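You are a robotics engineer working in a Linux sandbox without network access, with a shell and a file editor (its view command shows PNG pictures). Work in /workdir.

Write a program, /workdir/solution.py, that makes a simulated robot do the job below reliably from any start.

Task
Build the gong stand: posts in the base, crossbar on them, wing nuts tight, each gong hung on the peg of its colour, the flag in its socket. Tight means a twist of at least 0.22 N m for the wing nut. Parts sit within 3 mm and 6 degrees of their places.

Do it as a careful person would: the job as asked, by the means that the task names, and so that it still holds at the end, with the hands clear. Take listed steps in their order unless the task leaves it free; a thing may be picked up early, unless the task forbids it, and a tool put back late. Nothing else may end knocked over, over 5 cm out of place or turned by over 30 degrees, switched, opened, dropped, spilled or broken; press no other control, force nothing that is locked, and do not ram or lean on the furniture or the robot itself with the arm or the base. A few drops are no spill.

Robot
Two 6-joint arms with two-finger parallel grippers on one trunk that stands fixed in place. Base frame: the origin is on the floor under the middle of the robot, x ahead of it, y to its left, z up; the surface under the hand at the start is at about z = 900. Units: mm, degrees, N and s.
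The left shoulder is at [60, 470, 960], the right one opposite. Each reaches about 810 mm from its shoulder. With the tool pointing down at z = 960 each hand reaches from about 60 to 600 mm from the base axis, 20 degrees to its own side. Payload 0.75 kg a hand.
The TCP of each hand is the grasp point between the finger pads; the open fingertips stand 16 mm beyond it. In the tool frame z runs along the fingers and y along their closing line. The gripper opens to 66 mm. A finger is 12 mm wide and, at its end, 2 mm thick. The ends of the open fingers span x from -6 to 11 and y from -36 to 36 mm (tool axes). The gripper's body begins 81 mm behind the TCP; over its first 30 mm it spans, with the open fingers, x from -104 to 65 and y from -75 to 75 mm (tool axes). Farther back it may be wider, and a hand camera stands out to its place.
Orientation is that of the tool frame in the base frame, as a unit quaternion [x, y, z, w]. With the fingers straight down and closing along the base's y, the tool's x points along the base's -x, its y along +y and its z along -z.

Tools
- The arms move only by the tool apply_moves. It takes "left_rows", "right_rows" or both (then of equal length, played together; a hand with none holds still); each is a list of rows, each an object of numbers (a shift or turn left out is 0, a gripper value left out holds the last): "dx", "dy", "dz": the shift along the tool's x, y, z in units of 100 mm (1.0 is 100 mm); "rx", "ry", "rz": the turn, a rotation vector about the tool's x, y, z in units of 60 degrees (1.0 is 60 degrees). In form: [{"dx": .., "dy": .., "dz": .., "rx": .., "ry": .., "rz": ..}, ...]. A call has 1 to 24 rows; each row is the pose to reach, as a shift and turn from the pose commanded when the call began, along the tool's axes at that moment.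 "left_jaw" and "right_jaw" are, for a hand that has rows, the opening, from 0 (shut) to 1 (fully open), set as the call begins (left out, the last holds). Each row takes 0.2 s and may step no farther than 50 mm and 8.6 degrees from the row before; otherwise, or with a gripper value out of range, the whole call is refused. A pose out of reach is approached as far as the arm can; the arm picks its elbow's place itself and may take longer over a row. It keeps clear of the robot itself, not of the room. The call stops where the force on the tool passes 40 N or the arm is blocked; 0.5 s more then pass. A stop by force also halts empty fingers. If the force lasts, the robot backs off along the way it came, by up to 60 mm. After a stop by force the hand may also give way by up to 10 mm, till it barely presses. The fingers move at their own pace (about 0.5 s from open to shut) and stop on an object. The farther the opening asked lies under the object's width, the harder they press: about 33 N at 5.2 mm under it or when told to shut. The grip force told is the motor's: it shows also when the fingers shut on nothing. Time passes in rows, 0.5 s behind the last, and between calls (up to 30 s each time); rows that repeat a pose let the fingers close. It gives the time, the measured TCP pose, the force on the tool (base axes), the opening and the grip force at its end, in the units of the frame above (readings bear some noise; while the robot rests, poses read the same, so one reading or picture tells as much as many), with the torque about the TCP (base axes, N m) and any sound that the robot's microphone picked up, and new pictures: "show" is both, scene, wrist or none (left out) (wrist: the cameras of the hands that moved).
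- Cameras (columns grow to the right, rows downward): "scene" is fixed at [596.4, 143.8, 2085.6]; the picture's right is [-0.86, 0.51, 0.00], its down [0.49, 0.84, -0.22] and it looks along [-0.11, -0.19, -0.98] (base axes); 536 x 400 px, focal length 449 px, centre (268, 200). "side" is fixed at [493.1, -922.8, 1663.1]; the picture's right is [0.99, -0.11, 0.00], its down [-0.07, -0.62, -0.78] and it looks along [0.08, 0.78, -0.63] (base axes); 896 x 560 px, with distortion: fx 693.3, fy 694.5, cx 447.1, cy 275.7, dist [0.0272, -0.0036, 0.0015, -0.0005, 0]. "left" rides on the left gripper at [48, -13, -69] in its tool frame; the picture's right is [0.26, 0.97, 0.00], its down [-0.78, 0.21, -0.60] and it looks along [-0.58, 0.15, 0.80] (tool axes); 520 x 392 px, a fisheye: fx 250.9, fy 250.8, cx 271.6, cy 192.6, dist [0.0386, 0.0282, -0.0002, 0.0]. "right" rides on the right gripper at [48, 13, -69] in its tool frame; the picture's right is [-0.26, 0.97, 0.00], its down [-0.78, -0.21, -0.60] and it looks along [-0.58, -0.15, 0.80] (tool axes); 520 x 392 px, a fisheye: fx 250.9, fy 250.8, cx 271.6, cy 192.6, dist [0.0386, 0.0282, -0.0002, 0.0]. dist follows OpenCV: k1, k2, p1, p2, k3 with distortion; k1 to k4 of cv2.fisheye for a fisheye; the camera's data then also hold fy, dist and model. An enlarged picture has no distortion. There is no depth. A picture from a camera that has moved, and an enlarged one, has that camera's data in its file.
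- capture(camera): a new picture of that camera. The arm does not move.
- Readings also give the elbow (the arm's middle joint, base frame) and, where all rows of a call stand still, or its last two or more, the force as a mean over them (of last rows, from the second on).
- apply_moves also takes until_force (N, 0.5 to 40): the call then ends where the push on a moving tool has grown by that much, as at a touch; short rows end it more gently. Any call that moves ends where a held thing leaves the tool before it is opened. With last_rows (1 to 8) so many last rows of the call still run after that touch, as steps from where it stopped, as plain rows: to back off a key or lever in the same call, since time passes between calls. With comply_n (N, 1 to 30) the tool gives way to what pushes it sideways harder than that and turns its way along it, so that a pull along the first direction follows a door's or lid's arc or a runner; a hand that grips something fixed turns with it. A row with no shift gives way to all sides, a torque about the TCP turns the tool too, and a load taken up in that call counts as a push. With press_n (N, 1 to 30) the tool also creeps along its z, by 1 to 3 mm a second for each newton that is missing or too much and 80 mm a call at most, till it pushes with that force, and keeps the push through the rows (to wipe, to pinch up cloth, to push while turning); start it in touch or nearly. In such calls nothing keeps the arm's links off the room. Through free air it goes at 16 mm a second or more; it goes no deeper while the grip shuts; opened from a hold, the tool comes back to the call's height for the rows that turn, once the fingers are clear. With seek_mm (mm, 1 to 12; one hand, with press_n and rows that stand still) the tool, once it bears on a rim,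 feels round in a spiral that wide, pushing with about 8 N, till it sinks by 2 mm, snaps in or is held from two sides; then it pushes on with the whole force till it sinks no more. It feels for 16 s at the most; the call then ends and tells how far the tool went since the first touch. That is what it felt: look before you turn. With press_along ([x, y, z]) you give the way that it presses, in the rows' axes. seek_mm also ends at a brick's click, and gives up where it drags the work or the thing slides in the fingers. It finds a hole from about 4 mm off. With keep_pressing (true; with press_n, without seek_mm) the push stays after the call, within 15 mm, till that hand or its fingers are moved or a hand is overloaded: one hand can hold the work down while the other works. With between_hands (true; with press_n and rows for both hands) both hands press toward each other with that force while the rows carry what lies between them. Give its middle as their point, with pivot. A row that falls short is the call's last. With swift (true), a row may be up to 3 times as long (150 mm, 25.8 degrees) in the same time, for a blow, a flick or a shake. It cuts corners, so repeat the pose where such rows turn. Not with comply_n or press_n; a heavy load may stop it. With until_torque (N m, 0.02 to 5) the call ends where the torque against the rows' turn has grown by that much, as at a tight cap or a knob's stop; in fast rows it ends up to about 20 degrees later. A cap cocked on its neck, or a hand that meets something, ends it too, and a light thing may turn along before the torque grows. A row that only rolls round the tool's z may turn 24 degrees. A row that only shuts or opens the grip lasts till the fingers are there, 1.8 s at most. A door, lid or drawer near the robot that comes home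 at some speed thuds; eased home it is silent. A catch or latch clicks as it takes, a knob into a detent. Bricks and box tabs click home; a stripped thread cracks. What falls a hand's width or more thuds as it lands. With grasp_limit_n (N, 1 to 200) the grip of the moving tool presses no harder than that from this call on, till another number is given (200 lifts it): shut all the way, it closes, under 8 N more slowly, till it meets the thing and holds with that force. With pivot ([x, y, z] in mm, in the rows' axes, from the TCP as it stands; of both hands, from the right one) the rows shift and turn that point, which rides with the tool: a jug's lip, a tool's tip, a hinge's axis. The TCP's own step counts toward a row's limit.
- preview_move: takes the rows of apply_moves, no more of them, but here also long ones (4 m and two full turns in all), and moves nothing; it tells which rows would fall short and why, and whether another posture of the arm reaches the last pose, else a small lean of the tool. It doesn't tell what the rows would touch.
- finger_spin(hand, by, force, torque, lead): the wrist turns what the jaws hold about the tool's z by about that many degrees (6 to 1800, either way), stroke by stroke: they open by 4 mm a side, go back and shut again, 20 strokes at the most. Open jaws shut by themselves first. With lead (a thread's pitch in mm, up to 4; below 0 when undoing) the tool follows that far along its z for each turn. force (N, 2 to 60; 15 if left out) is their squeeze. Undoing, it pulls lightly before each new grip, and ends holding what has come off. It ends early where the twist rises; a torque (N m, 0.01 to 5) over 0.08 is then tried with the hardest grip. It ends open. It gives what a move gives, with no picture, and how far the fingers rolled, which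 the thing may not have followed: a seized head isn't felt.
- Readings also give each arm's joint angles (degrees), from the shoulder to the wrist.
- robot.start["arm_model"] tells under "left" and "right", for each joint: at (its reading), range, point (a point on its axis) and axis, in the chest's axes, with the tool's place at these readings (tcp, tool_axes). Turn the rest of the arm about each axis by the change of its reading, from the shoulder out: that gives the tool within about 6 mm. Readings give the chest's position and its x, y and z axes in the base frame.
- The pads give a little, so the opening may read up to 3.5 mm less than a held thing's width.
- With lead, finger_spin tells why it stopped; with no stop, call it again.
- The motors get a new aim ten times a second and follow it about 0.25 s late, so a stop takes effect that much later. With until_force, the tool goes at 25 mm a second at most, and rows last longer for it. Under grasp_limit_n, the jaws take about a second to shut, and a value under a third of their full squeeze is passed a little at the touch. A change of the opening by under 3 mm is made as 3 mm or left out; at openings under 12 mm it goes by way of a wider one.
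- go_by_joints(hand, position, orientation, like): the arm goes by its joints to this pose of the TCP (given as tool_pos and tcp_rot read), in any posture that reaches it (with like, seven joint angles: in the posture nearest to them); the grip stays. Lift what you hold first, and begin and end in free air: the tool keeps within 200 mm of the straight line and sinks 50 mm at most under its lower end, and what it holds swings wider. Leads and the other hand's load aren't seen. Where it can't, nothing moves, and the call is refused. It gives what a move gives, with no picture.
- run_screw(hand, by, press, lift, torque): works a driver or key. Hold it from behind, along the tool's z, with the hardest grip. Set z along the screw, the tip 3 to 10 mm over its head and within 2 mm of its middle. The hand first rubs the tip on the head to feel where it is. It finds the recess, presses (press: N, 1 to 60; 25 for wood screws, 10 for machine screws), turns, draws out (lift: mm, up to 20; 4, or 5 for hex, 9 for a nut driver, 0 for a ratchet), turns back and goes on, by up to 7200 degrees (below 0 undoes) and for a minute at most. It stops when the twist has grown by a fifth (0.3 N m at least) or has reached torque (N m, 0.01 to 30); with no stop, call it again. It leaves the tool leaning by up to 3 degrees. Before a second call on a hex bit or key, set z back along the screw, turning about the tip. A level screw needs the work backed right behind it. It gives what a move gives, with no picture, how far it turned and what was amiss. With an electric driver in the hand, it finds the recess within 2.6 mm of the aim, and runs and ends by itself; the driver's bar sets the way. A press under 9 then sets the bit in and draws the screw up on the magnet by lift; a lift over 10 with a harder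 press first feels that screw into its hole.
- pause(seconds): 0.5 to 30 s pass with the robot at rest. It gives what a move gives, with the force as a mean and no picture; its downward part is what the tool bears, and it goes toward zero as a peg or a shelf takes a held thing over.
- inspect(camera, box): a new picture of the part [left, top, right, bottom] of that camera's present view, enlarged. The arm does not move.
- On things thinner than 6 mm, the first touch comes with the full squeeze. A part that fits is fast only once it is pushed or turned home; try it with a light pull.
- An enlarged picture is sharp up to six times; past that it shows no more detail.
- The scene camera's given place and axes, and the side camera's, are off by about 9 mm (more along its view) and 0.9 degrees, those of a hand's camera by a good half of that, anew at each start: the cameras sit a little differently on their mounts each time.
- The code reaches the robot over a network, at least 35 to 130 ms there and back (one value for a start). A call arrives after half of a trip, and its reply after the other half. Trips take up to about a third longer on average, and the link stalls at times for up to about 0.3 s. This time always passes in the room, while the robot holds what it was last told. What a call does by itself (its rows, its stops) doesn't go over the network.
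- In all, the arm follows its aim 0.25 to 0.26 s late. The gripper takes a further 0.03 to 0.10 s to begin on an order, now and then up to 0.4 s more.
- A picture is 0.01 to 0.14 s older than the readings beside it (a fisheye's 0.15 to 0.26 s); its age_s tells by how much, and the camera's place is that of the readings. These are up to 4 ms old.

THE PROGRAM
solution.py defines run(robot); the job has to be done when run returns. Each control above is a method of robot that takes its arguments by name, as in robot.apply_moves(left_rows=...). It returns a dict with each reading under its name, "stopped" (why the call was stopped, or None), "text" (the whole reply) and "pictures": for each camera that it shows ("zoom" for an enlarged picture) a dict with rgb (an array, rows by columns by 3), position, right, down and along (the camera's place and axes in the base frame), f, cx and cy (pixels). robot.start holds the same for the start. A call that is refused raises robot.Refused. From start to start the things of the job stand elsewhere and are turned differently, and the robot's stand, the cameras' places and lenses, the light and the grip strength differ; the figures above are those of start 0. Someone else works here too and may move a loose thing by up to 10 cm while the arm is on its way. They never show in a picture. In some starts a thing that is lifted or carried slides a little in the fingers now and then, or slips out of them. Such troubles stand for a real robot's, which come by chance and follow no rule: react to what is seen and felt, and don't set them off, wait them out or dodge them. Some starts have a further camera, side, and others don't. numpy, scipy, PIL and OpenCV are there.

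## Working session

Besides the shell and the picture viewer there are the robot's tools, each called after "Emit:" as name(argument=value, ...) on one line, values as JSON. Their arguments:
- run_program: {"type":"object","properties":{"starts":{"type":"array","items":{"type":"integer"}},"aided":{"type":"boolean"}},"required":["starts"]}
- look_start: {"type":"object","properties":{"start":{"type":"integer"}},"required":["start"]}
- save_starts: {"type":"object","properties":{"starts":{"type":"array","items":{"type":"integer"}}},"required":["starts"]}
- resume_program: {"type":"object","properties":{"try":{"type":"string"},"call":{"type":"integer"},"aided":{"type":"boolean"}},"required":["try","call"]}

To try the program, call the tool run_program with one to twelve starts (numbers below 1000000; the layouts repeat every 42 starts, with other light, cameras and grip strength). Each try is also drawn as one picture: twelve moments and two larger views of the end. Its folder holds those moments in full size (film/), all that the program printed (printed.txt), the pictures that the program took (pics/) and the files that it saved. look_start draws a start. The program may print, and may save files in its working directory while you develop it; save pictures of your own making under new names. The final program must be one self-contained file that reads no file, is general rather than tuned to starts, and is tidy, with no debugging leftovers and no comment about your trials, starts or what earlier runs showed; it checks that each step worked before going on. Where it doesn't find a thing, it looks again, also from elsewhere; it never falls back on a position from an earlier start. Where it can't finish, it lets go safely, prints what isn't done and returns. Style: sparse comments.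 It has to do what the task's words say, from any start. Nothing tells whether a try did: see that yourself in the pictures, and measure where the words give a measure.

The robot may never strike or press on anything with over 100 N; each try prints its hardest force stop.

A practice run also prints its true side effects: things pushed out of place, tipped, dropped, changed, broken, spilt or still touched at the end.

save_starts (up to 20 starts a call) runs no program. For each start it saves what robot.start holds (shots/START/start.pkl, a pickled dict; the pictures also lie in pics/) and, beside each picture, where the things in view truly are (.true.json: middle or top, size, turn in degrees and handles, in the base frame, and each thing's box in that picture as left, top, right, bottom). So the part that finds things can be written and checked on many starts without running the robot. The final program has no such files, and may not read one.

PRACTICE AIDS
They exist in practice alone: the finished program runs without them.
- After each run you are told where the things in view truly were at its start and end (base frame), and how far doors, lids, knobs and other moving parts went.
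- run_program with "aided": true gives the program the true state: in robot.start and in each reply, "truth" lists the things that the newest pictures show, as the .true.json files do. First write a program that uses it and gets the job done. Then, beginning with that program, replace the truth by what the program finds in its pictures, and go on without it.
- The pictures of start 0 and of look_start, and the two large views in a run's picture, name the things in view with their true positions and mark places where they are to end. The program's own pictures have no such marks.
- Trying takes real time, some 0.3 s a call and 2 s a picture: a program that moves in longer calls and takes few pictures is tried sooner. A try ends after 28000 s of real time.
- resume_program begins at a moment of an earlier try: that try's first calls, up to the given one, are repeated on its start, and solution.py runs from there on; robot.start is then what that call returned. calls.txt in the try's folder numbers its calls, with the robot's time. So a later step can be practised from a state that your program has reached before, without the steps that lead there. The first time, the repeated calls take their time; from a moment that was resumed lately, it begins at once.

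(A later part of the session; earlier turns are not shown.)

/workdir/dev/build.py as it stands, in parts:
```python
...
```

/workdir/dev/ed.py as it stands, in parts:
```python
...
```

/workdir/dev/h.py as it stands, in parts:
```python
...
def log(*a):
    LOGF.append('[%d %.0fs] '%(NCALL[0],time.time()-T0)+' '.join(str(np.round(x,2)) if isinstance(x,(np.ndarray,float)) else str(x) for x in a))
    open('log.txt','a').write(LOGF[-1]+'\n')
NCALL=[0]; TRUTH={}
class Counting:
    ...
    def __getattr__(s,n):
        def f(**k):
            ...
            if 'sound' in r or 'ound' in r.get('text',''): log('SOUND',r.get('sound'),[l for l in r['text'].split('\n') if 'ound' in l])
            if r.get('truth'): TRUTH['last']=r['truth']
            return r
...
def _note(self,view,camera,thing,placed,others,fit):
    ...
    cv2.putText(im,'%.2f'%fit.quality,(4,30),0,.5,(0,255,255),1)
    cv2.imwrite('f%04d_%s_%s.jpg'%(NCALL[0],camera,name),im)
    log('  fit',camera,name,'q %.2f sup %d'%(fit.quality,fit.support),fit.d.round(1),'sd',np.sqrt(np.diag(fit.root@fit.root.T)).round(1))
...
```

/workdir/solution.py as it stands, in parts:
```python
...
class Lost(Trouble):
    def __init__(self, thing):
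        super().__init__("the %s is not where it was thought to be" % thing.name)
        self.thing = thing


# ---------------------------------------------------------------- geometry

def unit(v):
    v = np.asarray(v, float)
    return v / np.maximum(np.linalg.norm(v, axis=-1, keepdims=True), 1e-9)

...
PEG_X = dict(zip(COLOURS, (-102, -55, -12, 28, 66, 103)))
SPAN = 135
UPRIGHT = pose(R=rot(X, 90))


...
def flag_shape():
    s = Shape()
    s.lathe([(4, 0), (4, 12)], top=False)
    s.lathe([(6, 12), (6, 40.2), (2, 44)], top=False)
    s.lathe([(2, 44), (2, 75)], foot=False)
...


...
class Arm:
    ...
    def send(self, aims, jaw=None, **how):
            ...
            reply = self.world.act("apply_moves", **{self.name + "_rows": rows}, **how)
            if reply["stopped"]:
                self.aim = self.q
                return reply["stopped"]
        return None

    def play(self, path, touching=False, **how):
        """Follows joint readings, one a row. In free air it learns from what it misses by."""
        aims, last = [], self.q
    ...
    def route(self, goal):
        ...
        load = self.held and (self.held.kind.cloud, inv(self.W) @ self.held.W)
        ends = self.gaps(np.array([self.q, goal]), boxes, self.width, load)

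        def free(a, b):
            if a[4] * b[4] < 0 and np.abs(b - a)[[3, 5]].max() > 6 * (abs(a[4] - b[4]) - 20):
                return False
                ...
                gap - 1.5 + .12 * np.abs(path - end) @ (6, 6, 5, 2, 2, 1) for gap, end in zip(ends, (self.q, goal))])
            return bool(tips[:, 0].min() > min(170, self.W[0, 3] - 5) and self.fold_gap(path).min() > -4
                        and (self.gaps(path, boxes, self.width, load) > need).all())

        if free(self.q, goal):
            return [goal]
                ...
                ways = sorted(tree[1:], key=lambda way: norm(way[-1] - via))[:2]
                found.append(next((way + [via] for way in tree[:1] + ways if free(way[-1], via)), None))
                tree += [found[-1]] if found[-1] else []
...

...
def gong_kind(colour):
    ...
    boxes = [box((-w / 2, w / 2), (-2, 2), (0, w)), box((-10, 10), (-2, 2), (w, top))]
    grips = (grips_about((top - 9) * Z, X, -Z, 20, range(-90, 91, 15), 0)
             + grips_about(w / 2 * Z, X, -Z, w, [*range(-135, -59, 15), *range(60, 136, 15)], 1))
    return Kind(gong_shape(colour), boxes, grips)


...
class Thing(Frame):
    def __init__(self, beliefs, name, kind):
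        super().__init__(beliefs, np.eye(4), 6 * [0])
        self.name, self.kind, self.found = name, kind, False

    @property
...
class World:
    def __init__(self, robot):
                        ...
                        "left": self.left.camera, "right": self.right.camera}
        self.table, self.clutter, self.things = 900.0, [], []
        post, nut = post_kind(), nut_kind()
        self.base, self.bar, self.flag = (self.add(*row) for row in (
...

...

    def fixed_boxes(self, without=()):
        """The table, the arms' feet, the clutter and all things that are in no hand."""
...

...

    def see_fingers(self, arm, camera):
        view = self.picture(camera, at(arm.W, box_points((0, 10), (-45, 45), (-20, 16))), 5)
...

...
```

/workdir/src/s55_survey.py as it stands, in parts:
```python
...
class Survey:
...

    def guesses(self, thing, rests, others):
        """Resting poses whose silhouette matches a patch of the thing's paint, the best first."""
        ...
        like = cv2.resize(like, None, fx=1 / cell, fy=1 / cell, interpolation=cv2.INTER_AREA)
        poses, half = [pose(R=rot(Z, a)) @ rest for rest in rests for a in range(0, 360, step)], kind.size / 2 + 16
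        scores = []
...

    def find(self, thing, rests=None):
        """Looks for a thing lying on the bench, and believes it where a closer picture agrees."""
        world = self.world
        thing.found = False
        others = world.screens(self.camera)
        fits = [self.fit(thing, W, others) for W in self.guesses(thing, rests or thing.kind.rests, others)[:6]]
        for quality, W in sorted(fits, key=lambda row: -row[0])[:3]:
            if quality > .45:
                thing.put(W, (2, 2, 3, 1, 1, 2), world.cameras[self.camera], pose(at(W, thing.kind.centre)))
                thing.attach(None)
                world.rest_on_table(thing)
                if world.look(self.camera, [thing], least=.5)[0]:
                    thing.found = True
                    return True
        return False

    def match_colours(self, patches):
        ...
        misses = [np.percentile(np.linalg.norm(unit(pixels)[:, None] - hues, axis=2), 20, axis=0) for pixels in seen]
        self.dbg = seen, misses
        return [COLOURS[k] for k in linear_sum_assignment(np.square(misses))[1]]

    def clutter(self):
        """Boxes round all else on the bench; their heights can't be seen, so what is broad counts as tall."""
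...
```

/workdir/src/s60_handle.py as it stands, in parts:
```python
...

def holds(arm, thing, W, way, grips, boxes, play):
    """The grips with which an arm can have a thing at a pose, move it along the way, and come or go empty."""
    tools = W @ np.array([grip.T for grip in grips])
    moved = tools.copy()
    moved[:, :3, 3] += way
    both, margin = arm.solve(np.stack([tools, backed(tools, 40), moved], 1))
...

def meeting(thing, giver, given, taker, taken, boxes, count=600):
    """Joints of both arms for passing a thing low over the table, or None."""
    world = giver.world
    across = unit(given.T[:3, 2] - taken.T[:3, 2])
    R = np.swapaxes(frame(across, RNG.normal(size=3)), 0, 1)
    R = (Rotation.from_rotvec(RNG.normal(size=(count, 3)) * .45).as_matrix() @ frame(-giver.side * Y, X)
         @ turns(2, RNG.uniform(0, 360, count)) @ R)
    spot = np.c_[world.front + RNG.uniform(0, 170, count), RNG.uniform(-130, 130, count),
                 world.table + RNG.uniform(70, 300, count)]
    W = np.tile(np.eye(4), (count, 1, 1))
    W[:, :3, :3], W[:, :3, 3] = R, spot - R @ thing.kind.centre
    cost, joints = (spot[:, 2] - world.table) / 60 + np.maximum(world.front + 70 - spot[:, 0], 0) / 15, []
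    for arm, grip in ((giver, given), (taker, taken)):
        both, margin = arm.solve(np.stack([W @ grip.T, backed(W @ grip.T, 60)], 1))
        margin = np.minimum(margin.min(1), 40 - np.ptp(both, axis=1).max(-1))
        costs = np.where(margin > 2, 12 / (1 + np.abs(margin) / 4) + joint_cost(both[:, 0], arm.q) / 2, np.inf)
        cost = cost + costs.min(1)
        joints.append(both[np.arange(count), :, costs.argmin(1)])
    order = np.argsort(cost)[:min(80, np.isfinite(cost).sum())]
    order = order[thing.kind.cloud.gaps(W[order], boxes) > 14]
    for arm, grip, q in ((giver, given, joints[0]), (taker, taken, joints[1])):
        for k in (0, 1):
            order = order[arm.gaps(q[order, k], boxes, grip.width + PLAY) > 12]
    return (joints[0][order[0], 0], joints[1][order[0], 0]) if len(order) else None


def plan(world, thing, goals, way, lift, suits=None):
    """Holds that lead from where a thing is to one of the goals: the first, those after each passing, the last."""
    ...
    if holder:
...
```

View /workdir/pics/m.png

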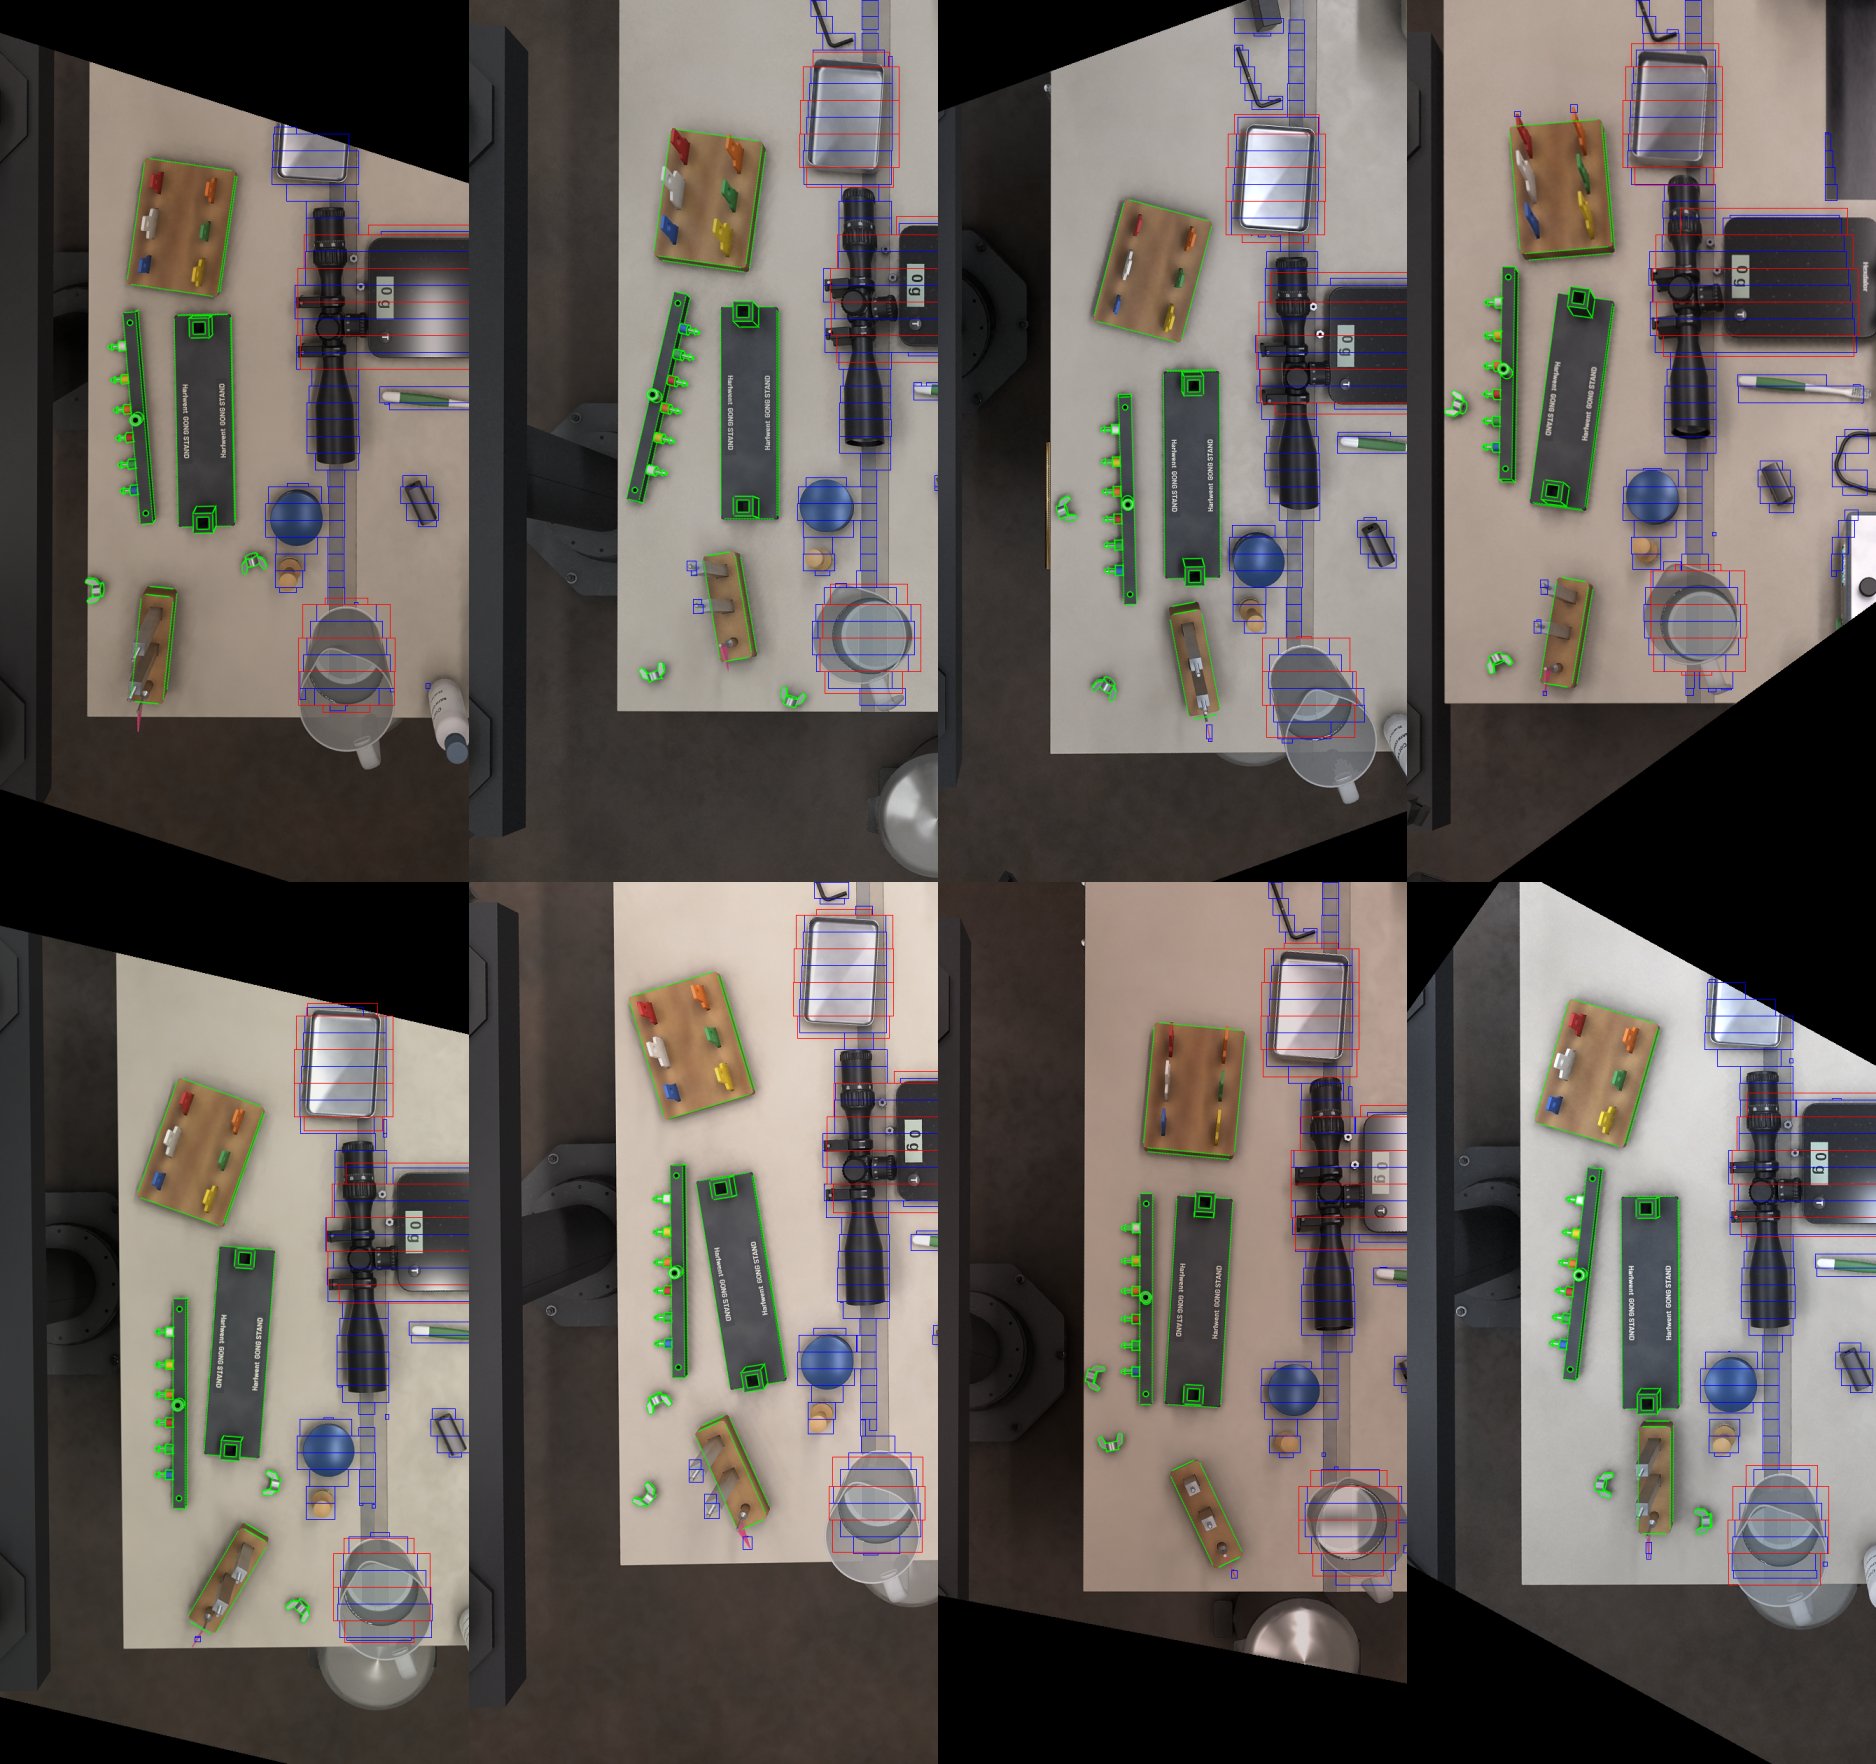

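```bash
cd /workdir
cd dev; python3 - <<'EOF'
from ed import *
# ---- survey tidy + bench outline
sub('55','''        self.dbg = seen, misses
''','')
sub('55','''        world = self.world
        thing.found = False
        others = world.screens(self.camera)
        fits = [self.fit(thing, W, others) for W in self.guesses(thing, rests or thing.kind.rests, others)[:6]]
        for quality, W in sorted(fits, key=lambda row: -row[0])[:3]:
            if quality > .45:
                thing.put(W, (2, 2, 3, 1, 1, 2), world.cameras[self.camera], pose(at(W, thing.kind.centre)))
                thing.attach(None)
                world.rest_on_table(thing)
                if world.look(self.camera, [thing], least=.5)[0]:
                    thing.found = True
                    return True
        return False
''','''        world, before = self.world, thing.W
        riders = [other for other in world.things if other.found and other.rides_on(thing)]
        for rider in riders:
            rider.found = False
        others = world.screens(self.camera)
        fits = [self.fit(thing, W, others) for W in self.guesses(thing, thing.kind.rests, others)[:6]]
        for rider in riders:
            rider.found = rider is not thing
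        for quality, W in sorted(fits, key=lambda row: -row[0])[:3]:
            if quality < .45 or thing.found:
                break
            if thing.kind.paint != "odd" and W[:3, 0] @ before[:3, 0] < 0:
                W = W @ pose(R=rot(Z, 180))
            thing.put(W, (2, 2, 6, 1, 1, 2), world.cameras[self.camera], pose(at(W, thing.kind.centre)))
            thing.attach(None)
            world.rest_on_table(thing)
            thing.found = bool(world.look(self.camera, [thing])[0])
        return thing.found
''')
sub('55','def find(self, thing, rests=None):','def find(self, thing):')
sub('55','''    def clutter(self):''','''    def outline(self):
        rim = cv2.convexHull(cv2.findNonZero(self.bench))[:, 0]
        return half_spaces(np.array([self.ground(uv)[:2] for uv in rim]))

    def clutter(self):''')
sub('55','''    def guesses(self, thing, rests, others):''','''    def guesses(self, thing, others):''')
sub('55','for rest in rests for a','for rest in kind.rests for a')
sub('55','self.guesses(thing, thing.kind.rests, others)','self.guesses(thing, others)')
# ---- things
sub('45','''        super().__init__(beliefs, np.eye(4), 6 * [0])
        self.name, self.kind, self.found = name, kind, False
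''','''        super().__init__(beliefs, pose(R=rot(Z, -90)), 6 * [0])
        self.name, self.kind, self.found, self.mounted = name, kind, False, False
''')
sub('45','''    grips = (grips_about((top - 9) * Z, X, -Z, 20, range(-90, 91, 15), 0)
''','''    grips = (grips_about((top - 9) * Z, X, -Z, 20, range(-90, 91, 15), 0)
             + grips_about((top - 9) * Z, X, -Z, 20, (-90, -75, -60, -45, 45, 60, 75, 90), 30, 15)
''')
sub('15','''    s.lathe([(4, 0), (4, 12)], top=False)
''','''    s.lathe([(2.5, -1), (4, 1), (4, 12)], top=False)
''')
# ---- world
sub('50','''        self.table, self.clutter, self.things = 900.0, [], []
''','''        self.table, self.clutter, self.things, self.rim, self.pegs, self.tight = 900.0, [], [], None, {}, []
''')
sub('50','''    def fixed_boxes(''','''    def inland(self, points):
        """How far points lie from the bench's edge."""
        return -(points[..., :2] @ self.rim[:, :2].T + self.rim[:, 2]).max(-1)

    def jostle(self):
        """After a touch the stand may have shifted, and what isn't tight yet may have wobbled."""
        self.base.loosen((.4, .4, 0, 0, 0, .15))
        play = .2 if len(self.tight) == 2 else 1
        for post in self.posts:
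            if post.mounted:
                post.loosen(play * np.array([.1, .1, .1, .5, .3, .3]))
        if self.bar.mounted:
            self.bar.loosen(play * np.array([.7, 1.2, .2, 1.5, .1, .3]))

    def fixed_boxes(''')
# ---- arm
sub('40','''            if reply["stopped"]:
                self.aim = self.q
                return reply["stopped"]
''','''            if reply["stopped"]:
                self.aim = self.q
            if self.held and self.width < self.grip.width - 4:
                raise Slipped(self)
            if reply["stopped"]:
                return reply["stopped"]
''')
sub('00','''        self.thing = thing
''','''        self.thing = thing


class Slipped(Trouble):
    def __init__(self, arm):
        super().__init__("the %s slipped from the %s hand" % (arm.held.name, arm.name))
        self.arm = arm
''')
sub('40','''        def free(a, b):
''','''        inland = -np.inf if load is None else min(30, *self.world.inland(self.poses(np.array([self.q, goal]))[0][:, :3, 3]))

        def free(a, b, astray):
''')
sub('40','''            return bool(tips[:, 0].min() >''','''            if load and self.world.inland(tips).min() < inland - astray:
                return False
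            return bool(tips[:, 0].min() >''')
sub('40','if free(self.q, goal):','if free(self.q, goal, 15):')
sub('40','if free(way[-1], via))','if free(way[-1], via, 15 + attempt / 2))')
sub('40','''        ends = self.gaps(np.array([self.q, goal]), boxes, self.width, load)

        inland''','''        ends = self.gaps(np.array([self.q, goal]), boxes, self.width, load)
        inland''')
EOF
cd /workdir; python3 - <<'EOF'
s=open('src/s60_handle.py').read()
a=s.index('def meeting(');
head=s[:a]
rest='''def meeting(thing, giver, given, taker, taken, boxes, count=600):
    """Joints of both arms for passing a thing low over the bench, or None."""
    world = giver.world
    across = unit(given.T[:3, 2] - taken.T[:3, 2])
    R = (Rotation.from_rotvec(RNG.normal(size=(count, 3)) * .45).as_matrix() @ frame(-giver.side * Y, X)
         @ turns(2, RNG.uniform(0, 360, count)) @ frame(across, RNG.normal(size=3)).T)
    spot = world.base.centre + RNG.uniform((-170, -130, 60), (10, 130, 290), (count, 3))
    W = np.tile(np.eye(4), (count, 1, 1))
    W[:, :3, :3], W[:, :3, 3] = R, spot - R @ thing.kind.centre
    cost, joints = (spot[:, 2] - world.table) / 60 + np.maximum(80 - world.inland(spot), 0) / 15, []
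    for arm, grip in ((giver, given), (taker, taken)):
        both, margin = arm.solve(np.stack([W @ grip.T, backed(W @ grip.T, 60)], 1))
        margin = np.minimum(margin.min(1), 40 - np.ptp(both, axis=1).max(-1))
        costs = np.where(margin > 2, 12 / (1 + np.abs(margin) / 4) + joint_cost(both[:, 0], arm.q) / 2, np.inf)
        cost = cost + costs.min(1)
        joints.append(both[np.arange(count), :, costs.argmin(1)])
    order = np.argsort(cost)[:min(80, np.isfinite(cost).sum())]
    order = order[thing.kind.cloud.gaps(W[order], boxes) > 14]
    for arm, grip, q in ((giver, given, joints[0]), (taker, taken, joints[1])):
        for k in (0, 1):
            order = order[arm.gaps(q[order, k], boxes, grip.width + PLAY) > 12]
    return (joints[0][order[0], 0], joints[1][order[0], 0]) if len(order) else None


def free_spots(world, thing, boxes, count=500):
    """Poses in which a thing could lie on the bench with room round it, the roomiest first."""
    spots = world.base.centre + RNG.uniform((-200, -300, 0), (60, 300, 0), (count, 3))
    poses = np.array([flat_pose(x, y, world.table + 1, RNG.uniform(0, 360)) @ thing.kind.rests[0] for x, y, _ in spots])
    room = np.min([box_distance(at(inv(T), spots), half) for T, half in boxes[1:]] + [world.inland(spots) - 15], 0)
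    order = np.argsort(-np.minimum(room, 70))
    order = order[world.inland(spots[order]) > 25]
    return poses[order[thing.kind.cloud.gaps(poses[order], boxes[1:]) > 8]]


def plan(world, thing, goals, way, lift, suits):
    """The hold of a thing where it is now, and the next: at a goal, in the other hand or on a free spot."""
    boxes, kind = world.fixed_boxes([thing]), thing.kind
    holder = next((arm for arm in world.arms if arm.held is thing), None)
    if holder:
        firsts = [Hold(0.0, holder, Grip(inv(thing.W) @ holder.W, holder.grip.width, 0.0), holder.q, thing.W)]
    else:
        firsts = [h for arm in world.arms for h in holds(arm, thing.W, lift, kind.grips, boxes, PLAY)]
    lasts = []
    for arm, goal in itertools.product(world.arms, goals):
        grips = kind.grips + ([firsts[0].grip] if arm is holder else [])
        lasts += [h._replace(cost=h.cost + suits(h)) for h in holds(arm, goal, way, grips, boxes, 6)]
    starts, ends = ({(h.arm, id(h.grip)): h for h in sorted(group, key=lambda h: -h.cost)} for group in (firsts, lasts))
    chains = [(a.cost + ends[key].cost - a.grip.cost, a, ends[key]) for key, a in starts.items() if key in ends]
    chains += [(a.cost + b.cost + 25, a, b) for a in starts.values() for b in ends.values()
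               if a.arm is not b.arm and a.grip.T[:3, 2] @ b.grip.T[:3, 2] < .3]
    for _, a, b in sorted(chains, key=lambda chain: chain[0])[:1500 if kind.size > 50 else None]:
        if a.arm is b.arm:
            return a, b
        if kind.size > 50 and can_share(kind, a.grip, b.grip) and meeting(thing, a.arm, a.grip, b.arm, b.grip, boxes):
            return a, b
    starts, ends = (sorted(group.values(), key=lambda h: h.cost) for group in (starts, ends))
    for a, b in sorted(itertools.product(starts[:8], ends[:8]), key=lambda pair: pair[0].cost + pair[1].cost):
        helper = world.other(a.arm)
        for grip in kind.grips if a.arm is b.arm and kind.size > 50 else ():
            if (grip.cost < 20 and can_share(kind, a.grip, grip) and can_share(kind, grip, b.grip)
                    and meeting(thing, a.arm, a.grip, helper, grip, boxes)
                    and meeting(thing, helper, grip, b.arm, b.grip, boxes)):
                return a, Hold(0.0, helper, grip, None, None)
    relays = []
    for W in free_spots(world, thing, boxes)[:60] if starts and ends else ():
        downs, ups = ([h for arm in world.arms for h in holds(arm, W, 30 * Z, [h.grip for h in group if h.arm is arm],
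                                                              boxes, PLAY)] for group in (starts, ends))
        relays += [(down.cost + first.cost + min(h.cost for h in ups), first, down) for down in downs for first in starts
                   if ups and first.arm is down.arm and first.grip is down.grip]
    if relays:
        return min(relays, key=lambda relay: relay[0])[1:]
    raise Trouble("no grip brings the %s to its place" % thing.name)


def close_on(arm, thing, grip):
    """Comes the last way in, shuts the fingers and checks that the thing is between them."""
    world = arm.world
    arm.line(backed(thing.W @ grip.T, 22))
    arm.settle(backed(thing.W @ grip.T, 22), 1.5)
    if world.look(arm.name, [thing])[0] is False:
        arm.line(backed(arm.W, 30))
        raise Lost(thing)
    W = thing.W @ grip.T
    arm.line(W, 6)
    arm.settle(W, .9, tries=4)
    arm.set_jaw(0)
    if not -5 < arm.width - grip.width < 2.5:
        arm.set_jaw(grip.width + PLAY)
        arm.line(backed(arm.W, 40))
        raise Lost(thing)
    arm.grip = grip._replace(width=arm.width)


def reach_for(hold, thing):
    arm, grip = hold.arm, hold.grip
    arm.set_jaw(grip.width + PLAY)
    go(arm, arm.nearest(backed(thing.W @ grip.T, 40), hold.q))
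    if not any(arm.world.look(arm.name, [thing], slack=(2, 3))):
        raise Lost(thing)
    close_on(arm, thing, grip)


def take_over(arm, thing):
    """From now on the thing rides in this hand, centred between its pads."""
    pinch = arm.W @ pose((4.5, 0, 10))
    thing.attach(arm.tool)
    thing.loosen((.4, 1, .4, 2, 1.5, 2), pinch)
    rest = arm.W @ inv(arm.grip.T)
    arm.world.beliefs.tell(Marker(thing, inv(rest) @ pinch), arm.tool, pinch, (9, .3, 9, 2.5, 30, 2.5))
    arm.held, thing.mounted = thing, False


def pick(hold, thing, lift):
    arm, support = hold.arm, thing.parent
    reach_for(hold, thing)
    take_over(arm, thing)
    arm.line(shifted(arm.W, lift), 6, touching=True)
    if support:
        support.loosen((1, 1, 0, 0, 0, .7))
    check_held(arm)


def check_held(arm):
    """Measures anew how the thing sits in the fingers, as it may have slid."""
    world, thing = arm.world, arm.held
    for slide in (1.5, 4, 8):
        thing.loosen(slide * np.array([1, .05, 1, .3, 2, .3]), arm.W @ pose((4.5, 0, 10)))
        if world.look(arm.name, [thing])[0] is not False:
            return
    if not world.look("scene", [thing])[0]:
        raise Slipped(arm)


def let_go(arm, clear=45):
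    thing, arm.held = arm.held, None
    if thing.parent is arm.tool:
        thing.attach(None)
    arm.set_jaw(arm.width + 10)
    arm.line(backed(arm.W, clear))


def put_down(hold):
    arm = hold.arm
    thing, world = arm.held, arm.world
    go(arm, arm.nearest(shifted(hold.W, 30 * Z) @ inv(thing.W) @ arm.W, hold.q))
    check_held(arm)
    W = hold.W @ inv(thing.W) @ arm.W
    arm.line(W, 6)
    arm.settle(W, 1.2, tries=3)
    let_go(arm)
    thing.loosen((2, 2, 2, 4, 4, 4), pose(thing.centre))
    world.rest_on_table(thing)
    if not world.look(arm.name, [thing])[0]:
        raise Lost(thing)


def pass_to(taker, grip, thing):
    world = taker.world
    giver = world.other(taker)
    given = giver.grip._replace(T=inv(thing.W) @ giver.W)
    joints = meeting(thing, giver, given, taker, grip, world.fixed_boxes(), 3000)
    if not joints:
        raise Trouble("no room to pass the %s" % thing.name)
    if taker.gaps(taker.q, giver.boxes(joints[0]), taker.width)[0] < 14:
        park(taker)
    go(giver, joints[0])
    check_held(giver)
    taker.set_jaw(grip.width + PLAY)
    taker.travel(taker.nearest(backed(thing.W @ grip.T, 60), joints[1]))
    world.look(taker.name, [thing], slack=(2, 2))
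    try:
        close_on(taker, thing, grip)
    except Lost:
        raise Trouble("the %s hand missed the %s" % (taker.name, thing.name))
    take_over(taker, thing)
    let_go(giver, 55)
    check_held(taker)


def bring(world, thing, goals, way, lift, suits=lambda hold: 0):
    """Gets a thing into a hand that can put it at one of the goals; returns that hold."""
    for _ in range(7):
        now, then = plan(world, thing, goals, way, lift, suits)
        if now.arm.held is not thing:
            pick(now, thing, lift)
        elif then.arm is not now.arm:
            pass_to(then.arm, then.grip, thing)
        elif any(then.W is goal for goal in goals):
            return then
        else:
            put_down(then)
    raise Trouble("the %s can't be brought to its place" % thing.name)
'''
head=head.replace('def holds(arm, thing, W, way, grips, boxes, play):','def holds(arm, W, way, grips, boxes, play):').replace('''come or go empty."""
''','''come or go empty."""
    if not grips:
        return []
''')
open('src/s60_handle.py','w').write(head+rest)
EOF
cat > src/s70_join.py <<'EOF'
# ---------------------------------------------------------------- putting a held thing into its seat

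class Seat:
    """The place of a held thing. It goes in against the way out, and at the entry each tip meets its target's rim."""

    def __init__(self, hold, goal, out, entry, tips):
        self.arm, self.thing, self.world = hold.arm, hold.arm.held, hold.arm.world
        self.goal, self.way, self.entry = goal, goal()[:3, :3].T @ out, entry
        self.targets, self.tips = list(tips), np.array(list(tips.values()), float)
        self.eyes, self.posture = [], hold.q

    @property
    def out(self):
        return self.goal()[:3, :3] @ self.way

    @property
    def mouths(self):
        return at(self.goal(), self.tips) + self.entry * self.out

    def tool(self, height, aside=0.0):
        return shifted(self.goal(), height * self.out + aside) @ inv(self.thing.W) @ self.arm.W

    def misses(self):
        return at(self.thing.W, self.tips) - at(self.goal(), self.tips)

    def height(self):
        return (self.misses() @ self.out).max()

    def watch(self):
        """Brings the other hand's camera to a side from which it adds the most."""
        arm, helper = self.arm, self.world.other(self.arm)
        mouth = min(self.mouths, key=lambda p: norm(p - helper.stand[:3, 3]))
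        own = unit(arm.camera.W[:3, 3] - mouth)
        later = [self.tool(self.entry), self.tool(0), backed(self.tool(0), 50)]
        keep_off = [b for W in later for b in arm.boxes(arm.nearest(W, arm.q), arm.width + PLAY)]
        keep_off += placed_boxes(self.thing.kind.boxes, self.goal())

        def cost_of(ways, _):
            return 8 * (ways @ own) ** 2 + 12 * (ways @ self.out - .3) ** 2

        self.eyes = [arm.name] + ["scene"] * (len(self.tips) > 1)
        try:
            go(helper, vantage(helper, mouth + box_points(*3 * [(-12, 0, 12)]), (150, 340), cost_of, keep_off))
            self.eyes.append(helper.name)
        except Trouble:
            park(helper)
            self.eyes = [arm.name, "scene"]

    def look(self, size=24):
        for target, mouth, tip in zip(self.targets, self.mouths, self.tips):
            points = np.r_[mouth + box_points(*3 * [(-size, size)]), [at(self.thing.W, tip)]]
            seen = [self.world.look(eye, [target, self.thing], points, 3) for eye in self.eyes]
            for thing, verdicts in zip((target, self.thing), zip(*seen)):
                if False in verdicts and True not in verdicts and not self.world.sight(thing, self.eyes):
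                    raise Slipped(self.arm) if thing is self.arm.held else Lost(thing)

    def hover(self, height, within=.5, aside=0.0):
        W = self.tool(height, aside)
        self.arm.line(W, 8)
        self.arm.settle(W, within, at(inv(self.arm.W) @ self.thing.W, self.tips.mean(0)), self.out)

    def feel_round(self, height, radius):
        side = frame(self.out, (1, 1, 1))[:, 0]
        ring = [self.tool(height, radius * rot(self.out, a) @ side) for a in range(0, 361, 45)]
        self.arm.play(self.arm.path_through(ring + 2 * [self.tool(height)]), touching=True)

    def touched(self):
        self.world.jostle()
        self.thing.loosen((.3, .05, .3, .5, 1, .5), self.arm.W @ pose((4.5, 0, 10)))
        self.look()

    def enter(self, depth=9):
        """Lines up at the rim by sight and goes in; where it bears on the rim, it feels round."""
        arm = self.arm
        go(arm, arm.nearest(self.tool(self.entry + 17), self.posture))
        check_held(arm)
        self.watch()
        self.look()
        self.hover(self.entry + 6, 1.5)
        self.look()
        for attempt in range(6):
            self.hover(self.entry + 2.5)
            arm.line(self.tool(self.entry - depth), 5, touching=True)
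            if attempt:
                self.feel_round(self.entry - depth, 1 + attempt * .7)
            self.touched()
            if self.height() < self.entry - 3.5:
                return
        self.hover(self.entry + 17, 3)
        raise Trouble("the %s doesn't go in" % self.thing.name)

    def push_home(self):
        for attempt in range(3):
            for height in (0, -3, -7, -12):
                if self.height() > .6 or not height:
                    self.arm.line(self.tool(height), 6, touching=True)
            if attempt:
                self.feel_round(-8, 2 * attempt)
            self.touched()
            if self.height() < 2:
                self.arm.line(self.tool(self.height()), touching=True)
                return
        self.arm.line(self.tool(self.entry + 17), 6, touching=True)
        raise Trouble("the %s sticks" % self.thing.name)

    def release(self, parent, sigmas, sinks=0.0):
        """Lets go, and checks that the thing stays in its place."""
        thing = self.thing
        let_go(self.arm)
        thing.attach(parent)
        self.world.jostle()
        thing.loosen(sigmas, thing.W @ pose(self.tips.mean(0)))
        self.look(45)
        thing.mounted = np.linalg.norm(self.misses() + sinks * Z, axis=1).max() < 4
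        if not thing.mounted:
            raise Trouble("the %s didn't stay in its place" % thing.name)


def fetch(world, thing, target, places, out, entry, tip=(0, 0, 0), suits=lambda hold: 0):
    """Takes a thing to one of its places on the target; gives the seat."""
    goals = [target.W @ place for place in places]
    hold = bring(world, thing, goals, (entry + 17) * out, 35 * Z, suits)
    place = next(place for place, goal in zip(places, goals) if goal is hold.W)
    return Seat(hold, lambda: target.W @ place, out, entry, {target: tip})


def turned(point, step):
    return [pose(point, rot(Z, a)) for a in range(0, 360, step)]


def set_post(world, post, x):
    seat = fetch(world, post, world.base, turned((x, 0, 8), 90), Z, 26)
    seat.enter()
    seat.push_home()
    seat.release(world.base, (.5, .5, 1, 1, 1, 1))


def lay_bar(world):
    def goal():
        a, b = (at(post.W, SHOULDER * Z) for post in world.posts)
        across = np.cross(Z, b - a)
        return pose((a + b) / 2, frame(np.cross(b - a, across), across))

    hold = bring(world, world.bar, [goal()], 43 * Z, 30 * Z)
    seat = Seat(hold, goal, Z, 26, {post: (x, 0, 0) for post, x in zip(world.posts, (-SPAN, SPAN))})
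    seat.enter()
    seat.push_home()
    seat.release(world.base, (.5, .5, 1, 1, 1, 1))


def start_nut(world, nut, post):
    seat = fetch(world, nut, post, turned(132 * Z, 15), Z, 6)
    seat.enter(8)
    seat.release(post, (.3, .3, 1, 1, 1, 3))


def hang_gong(world, colour):
    bar, gong, hole = world.bar, world.gongs[colour], GONG_WIDTH[colour] + 16
    seat = fetch(world, gong, bar, turned((world.pegs[colour], -25, 7 - hole), 180), -bar.W[:3, 1], 12, hole * Z)
    seat.enter(12)
    seat.hover(0, .7, -3.2 * Z)
    seat.release(bar, (.5, 1, .5, 3, 3, 5), 3.2)


def set_flag(world):
    bar = world.bar
    seat = fetch(world, world.flag, bar, turned(15 * Z, 30), Z, 13,
                 suits=lambda hold: 60 * (angle(hold.W[:3, 0], bar.W[:3, 0]) > 10))
    seat.enter()
    seat.push_home()
    seat.release(bar, (.5, .5, 1, 2, 2, 3))
EOF
cat > src/s75_nuts.py <<'EOF'
# ---------------------------------------------------------------- tightening the wing nuts

SEATED = SHOULDER + 14
STROKE = 200
TIGHT = .45


def fork_pose(arm, centre, yaw, tilt):
    """The fingertips on both sides of a point, with the tool leaning toward the shoulder."""
    outward = unit((centre - arm.stand[:3, 3]) * (1, 1, 0))
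    R = rot(np.cross(outward, Z), tilt) @ frame(-Z, rot(Z, yaw) @ X)
    return pose(centre - R @ (4, 0, 16), R)


def least_tilt(arm, centre):
    tilts = np.arange(0, 46, 3)
    poses = np.array([fork_pose(arm, centre, 0, tilt) for tilt in tilts])
    spare = arm.chain.solve(inv(arm.foot.W) @ poses)[1]
    return float(np.interp(11, spare, tilts))


def draw_near(arm, post):
    """Slides one end of the stand toward the arm, till the hand can stand nearly upright over its nut."""
    world, base = arm.world, arm.world.base
    far = next(other for other in world.posts if other is not post).W[:3, 3]
    stud = at(post.W, (SEATED + 12) * Z)
    boxes = world.fixed_boxes([thing for thing in world.things if thing.rides_on(base)])[1:]
    need = min(base.kind.cloud.gaps(base.W, boxes)[0] - 1, 5)
    options = []
    for turn, slide in itertools.product(range(-20, 21, 2), range(-30, 31, 10)):
        d = np.r_[slide * base.W[:3, 0], 0, 0, turn]
        way = [twist(share * d, far) for share in np.linspace(.2, 1, 5)]
        cost = 10 * max(least_tilt(arm, at(way[-1], stud)) - 11, 0) + 2 * abs(turn) + abs(slide)
        if base.kind.cloud.gaps([move @ base.W for move in way], boxes).min() > need:
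            options.append((cost, way))
    way = min(options, key=lambda option: option[0])[1]
    shift = at(way[-1], stud) - stud
    if norm(shift) < 8:
        return
    grips = [grip for grip in post.kind.grips if at(grip.T, (4.5, 0, 9))[2] < 70]
    found = holds(arm, post.W, shift, grips, world.fixed_boxes([post]), PLAY)
    if not found:
        raise Trouble("no grip to draw the stand near")
    reach_for(min(found, key=lambda h: h.cost + at(h.grip.T, (4.5, 0, 9))[2] / 3), post)
    start = arm.W
    arm.play(arm.path_through([between(start, way[-1] @ start, t) for t in eased(12)]), touching=True)
    arm.set_jaw(arm.width + PLAY)
    moved = untwist(arm.W @ inv(start), stud)
    base.T = twist(moved * (1, 1, 0, 0, 0, 1), stud) @ base.T
    base.loosen((3, 3, 0, 0, 0, 3), pose(stud))
    arm.line(backed(arm.W, 45))
    world.jostle()
    if not world.sight(base, ("scene", arm.name)):
        raise Lost(base)
    world.look("scene", [world.bar])
    world.look(arm.name, [base, post])


def tighten(world, nut, post):
    """Runs a nut down by its wings, the fingers standing beside its boss like a fork, till the twist is reached."""
    arm = min(world.arms, key=lambda arm: norm(post.centre - arm.stand[:3, 3]))
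    for _ in range(2):
        if least_tilt(arm, at(post.W, (SEATED + 12) * Z)) > 14:
            draw_near(arm, post)

    def fork(back, up=0.0):
        centre = at(nut.W, 7.5 * Z) + up * Z
        return fork_pose(arm, centre, yaw - back, least_tilt(arm, centre + 5 * Z))

    def first_posture(up):
        centre, wings = at(nut.W, 7.5 * Z) + up * Z, yaw_of(nut.W[:3, 0])
        options = [(q, a) for a in (wings + 70, wings + 250)
                   for q in arm.solve(fork_pose(arm, centre, a, least_tilt(arm, centre + 5 * Z)))[0]
                   if abs(q[3]) < 90 and q[5] > arm.chain.low[5] + 6]
        return min(options, key=lambda option: option[0][5])

    def see():
        world.look(arm.name, [post, world.bar], at(nut.W, box_points((-25, 25), (-25, 25), (-40, 25))), 3)
        if not world.sight(nut, (arm.name,)):
            raise Lost(nut)

    arm.set_jaw(50)
    q, yaw = first_posture(35)
    go(arm, q)
    see()
    for _ in range(24):
        q, yaw = first_posture(6)
        arm.play(joint_path(arm.q, q, 4 + int(np.abs(q - arm.q).max() / 22)), swift=True)
        see()
        arm.line(fork(0))
        arm.settle(fork(0), 1.2, tries=3)
        arm.set_jaw(21)
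        back, free = 0, at(inv(post.W), nut.W[:3, 3])[2] > SEATED + 1.8
        stroke = min(STROKE, arm.chain.high[5] - 5 - arm.q[5])
        while back < stroke:
            torque = abs(arm.wrench[3:] @ arm.W[:3, 2]) if back else 0
            if torque > TIGHT:
                break
            step = min(5 if torque > .15 else stroke if free else 22, stroke - back)
            arm.play(arm.path_through([fork(a) for a in np.linspace(back, back + step, int(step / 15) + 3)[1:]]),
                     touching=True, swift=True)
            back += step
        torque = abs(arm.wrench[3:] @ arm.W[:3, 2])
        lead = (yaw_of(nut.W[:3, 0]) + 45 - yaw) % 180 - 180
        turn = max(back + lead, 0)
        arm.line(fork(back - 10), touching=True)
        arm.set_jaw(50)
        nut.T = nut.T @ pose((0, 0, -turn / 360), rot(Z, -turn))
        nut.loosen((.3, .3, .2, .7, .7, 12))
        world.jostle()
        arm.line(fork(back - 10, 6))
        if torque > TIGHT:
            arm.line(fork(back - 10, 35))
            see()
            if at(inv(post.W), nut.W[:3, 3])[2] > SEATED + 2:
                raise Trouble("a wing nut binds before it is down")
            world.tight.append(nut)
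            return
    raise Trouble("a wing nut doesn't come tight")
EOF
cat > src/s80_job.py <<'EOF'
# ---------------------------------------------------------------- the job

def clear_view(world):
    for arm in world.arms:
        if not arm.held:
            park(arm)


def locate(world, thing, survey=None):
    """Finds a thing on the bench, from above or else with a hand's camera."""
    last = thing.centre if norm(thing.W[:3, 3]) else None
    if (survey or Survey(world)).find(thing):
        return
    spots = [np.array([x, y, world.table]) for x in (340, 500) for y in (-380, -130, 130, 380)]
    for spot in spots if last is None else [np.r_[last[:2], world.table]] + sorted(spots, key=lambda p: norm(p - last)):
        arm = min((arm for arm in world.arms if not arm.held), key=lambda arm: norm(spot - arm.stand[:3, 3]))
        try:
            go(arm, vantage(arm, spot[None], (280, 400), lambda ways, _: -10 * ways[:, 2]))
        except Trouble:
            continue
        if Survey(world, arm.name).find(thing):
            return
    raise Trouble("the %s is nowhere to be seen" % thing.name)


def fill_holders(world, survey):
    """Believes the posts, the flag and the gongs into their holders, as the pictures show them."""
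    holder, things = world.post_holder, (*world.posts, world.flag)
    layouts = [[pose(R=rot(Z, a)) @ pose((x, 0, z)) for x, z in ((-50, 5), (0, 5), (50, 5.7))] for a in (0, 180)]
    view = world.picture("scene", at(holder.W, box_points((-90, 90), (-20, 20), (0, 140))))
    fits = [Fit(view, [(thing.kind.shape, holder.W @ T) for thing, T in zip(things, layout)],
                np.diag([2, 2, 2, .5, .5, .5]), holder.centre, world.screens("scene")) for layout in layouts]
    for thing, T in zip(things, layouts[int(fits[1].quality > fits[0].quality)]):
        thing.put(holder.W @ T, (.5, .5, .3, 1.5, 1.5, 3), holder)
        thing.found = True
    holder = world.gong_holder
    plates = [at(holder.W @ T, box_points((-9, 9), (-2, 2), (15, 55))) for T in GONG_SLOTS]
    for colour, T in zip(survey.match_colours(plates), GONG_SLOTS):
        world.gongs[colour].put(holder.W @ T, (.5, .3, .2, 1, .3, .7), holder)
        world.gongs[colour].found = True


def get_ready(world):
    world.clutter = [box((200, 1200), (-900, 900), (world.table, world.table + 160))]
    for arm in world.arms:
        arm.go_by_joints(arm.q - (0, 3, 0, 0, 0, 0))
    clear_view(world)
    survey = Survey(world)
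    world.rim = survey.outline()
    for thing in (world.base, world.gong_holder, world.post_holder):
        locate(world, thing, survey)
    fill_holders(world, survey)
    for thing in (world.bar, *world.nuts):
        locate(world, thing, survey)
    collars = [at(world.bar.W, box_points((x - 4, x + 4), (-18, -11), (10, 13))) for x in PEGS]
    world.pegs = dict(zip(survey.match_colours(collars), PEGS))
    world.clutter = survey.clutter()
    for arm, holder in zip(world.arms, sorted((world.gong_holder, world.post_holder), key=lambda h: -h.centre[1])):
        front = world.base.centre - 40 * X
        middle = (front + holder.centre) / 2
        calibrate(arm, [middle, front, holder.centre, middle, front, middle])
        park(arm)
    survey = Survey(world)
    world.rim, world.clutter = survey.outline(), survey.clutter()


def refind(world, thing):
    """Looks for a thing that isn't where it was thought to be; what it stood in may have been moved with it."""
    clear_view(world)
    carrier = thing
    while isinstance(carrier.parent, Thing):
        carrier = carrier.parent
    if carrier is not thing:
        if not world.sight(carrier, ("scene",)):
            locate(world, carrier)
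        if second_look(world, thing):
            return
    thing.mounted = False
    locate(world, thing)


def second_look(world, thing):
    arm = min((arm for arm in world.arms if not arm.held), key=lambda arm: norm(thing.centre - arm.stand[:3, 3]))
    go(arm, vantage(arm, at(thing.W, thing.kind.points[::7]), (170, 300), lambda ways, _: 5 * (ways[:, 2] - .5) ** 2))
    return world.sight(thing, (arm.name, "scene"))


def shed(arm):
    """Empties a hand whose hold can't be trusted, low over a free spot if something is still in it."""
    world, thing = arm.world, arm.held
    if arm.width > 2:
        arm.grip = arm.grip._replace(width=arm.width)
        boxes, inside = world.fixed_boxes(), inv(arm.W) @ thing.W
        for spot in free_spots(world, thing, boxes)[:60]:
            W = pose(spot[:3, 3], frame(unit(spot[:3, 3] - arm.stand[:3, 3]) - 2 * Z, arm.W[:3, 1]))
            W[2, 3] += world.table + 6 - min(at(W @ inside, thing.kind.points)[:, 2].min(), W[2, 3] - 25)
            found = holds(arm, W @ inside, 30 * Z, [arm.grip._replace(T=inv(inside))], boxes, PLAY)
            if found:
                go(arm, arm.nearest(shifted(W, 30 * Z), found[0].q))
                arm.line(W, 6)
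                break
    thing.found = False
    let_go(arm, 30)


def persist(world, step, tries=6):
    """Does a step, finding again what was moved or has fallen; gives the reason if it can't."""
    reason = None
    for _ in range(tries):
        try:
            if isinstance(reason, Slipped) and reason.arm.held:
                thing = reason.arm.held
                shed(reason.arm)
                reason = Lost(thing)
            if isinstance(reason, Lost):
                refind(world, reason.thing)
            step()
            return None
        except Trouble as trouble:
            world.report(trouble)
            reason = trouble
    return reason


def steps_of(world):
    (left, right), do = world.posts, functools.partial
    nuts = sorted(world.nuts, key=lambda nut: -nut.centre[1])
    colours = sorted(COLOURS, key=lambda colour: world.gongs[colour].centre[0])
    return ([("a post in the base", do(set_post, world, post, x)) for post, x in ((left, -SPAN), (right, SPAN))]
            + [("the crossbar on the posts", do(lay_bar, world))]
            + [("a wing nut on its stud", do(start_nut, world, nut, post)) for nut, post in zip(nuts, world.posts)]
            + [("a wing nut tight", do(tighten, world, nut, post)) for nut, post in zip(nuts, world.posts)]
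            + [("the %s gong on its peg" % colour, do(hang_gong, world, colour)) for colour in colours]
            + [("the flag in its socket", do(set_flag, world))])
EOF
cd dev; python3 - <<'EOF'
from ed import *
sub('15','SPAN = 135\n','SPAN = 135\nSHOULDER = 112\n')
sub('50','''    def see_fingers(''','''    def sight(self, thing, cameras):
        """Whether one of the cameras finds a thing near where it is believed, searching ever wider."""
        for slack in ((1, 1), (3, 4), (6, 8)):
            if any([self.look(camera, [thing], margin=10 + slack[0], slack=slack)[0] for camera in cameras]):
                return True
        return False

    def report(self, *_):
        pass

    def see_fingers(''')
s=open('h.py').read()
s+='''
def _report(self,t):
    tb=traceback.extract_tb(t.__traceback__); log('TROUBLE',type(t).__name__,t,'<'.join(f.name for f in tb[:0:-1]))
World.report=_report
def _wrap(name,owner=None):
    f=getattr(owner,name) if owner else globals()[name]
    def g(*a,**k):
        t=time.time(); r=f(*a,**k)
        if name=='plan': log('plan %.1fs'%(time.time()-t),a[1].name,*[(h.arm.name,round(float(h.cost),1),h.grip.T[:3,2].round(1),h.grip.T[:3,3].round()) for h in r])
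        elif owner is Seat: log('seat',name,a[1:] if name=='hover' else '',a[0].misses().ravel().round(1),a[0].arm.wrench[:3])
        elif name=='close_on': log('closed',a[0].name,a[1].name,a[0].width,a[2].width)
        else: log(name,'%.1fs'%(time.time()-t),*[getattr(x,'name','') for x in a])
        return r
    setattr(owner,name,g) if owner else globals().__setitem__(name,g)
for _n in ('plan','close_on','pass_to','put_down','shed','refind','draw_near','locate','calibrate'): _wrap(_n)
for _n in ('hover','touched','release','watch'): _wrap(_n,Seat)
'''
s=s.replace("if r.get('truth')","if 't' in r: SIMT[0]=r['t']\n            if r.get('truth')").replace("NCALL=[0];","NCALL=[0]; SIMT=[0];").replace("'[%d %.0fs] '%(NCALL[0],time.time()-T0)","'[%d %.0f/%.0f] '%(NCALL[0],SIMT[0],time.time()-T0)")
s=s.replace("cv2.imwrite('f%04d_%s_%s.jpg'%(NCALL[0],camera,name),im)","cv2.imwrite('f%04d_%s_%s.jpg'%(NCALL[0],camera,name),im,[1,75])")
open('h.py','w').write(s)
open('m1.py','w').write('''def order_of(w,x):
    return x
@guarded
def run(robot):
    w=World(robot); get_ready(w)
    for th in w.things: log(th.name,th.centre,yaw_of(th.W[:3,0]))
    for k,(name,step) in enumerate(steps_of(w)):
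        checkpoint(w,str(k))
        why=persist(w,step)
        log('STEP',k,name,why or 'done')
        if why: print('not done',name,why); break
    checkpoint(w,'end')
    clear_view(w)
    print('troubles',sum('TROUBLE' in l for l in LOGF),'sim',SIMT[0])
''')
EOF
python3 build.py h.py m1.py; python3 -c "import ast;ast.parse(open('/workdir/solution.py').read())"; python3 -m pyflakes ../solution.py 2>/dev/null | head
```

```text
(no output)
```

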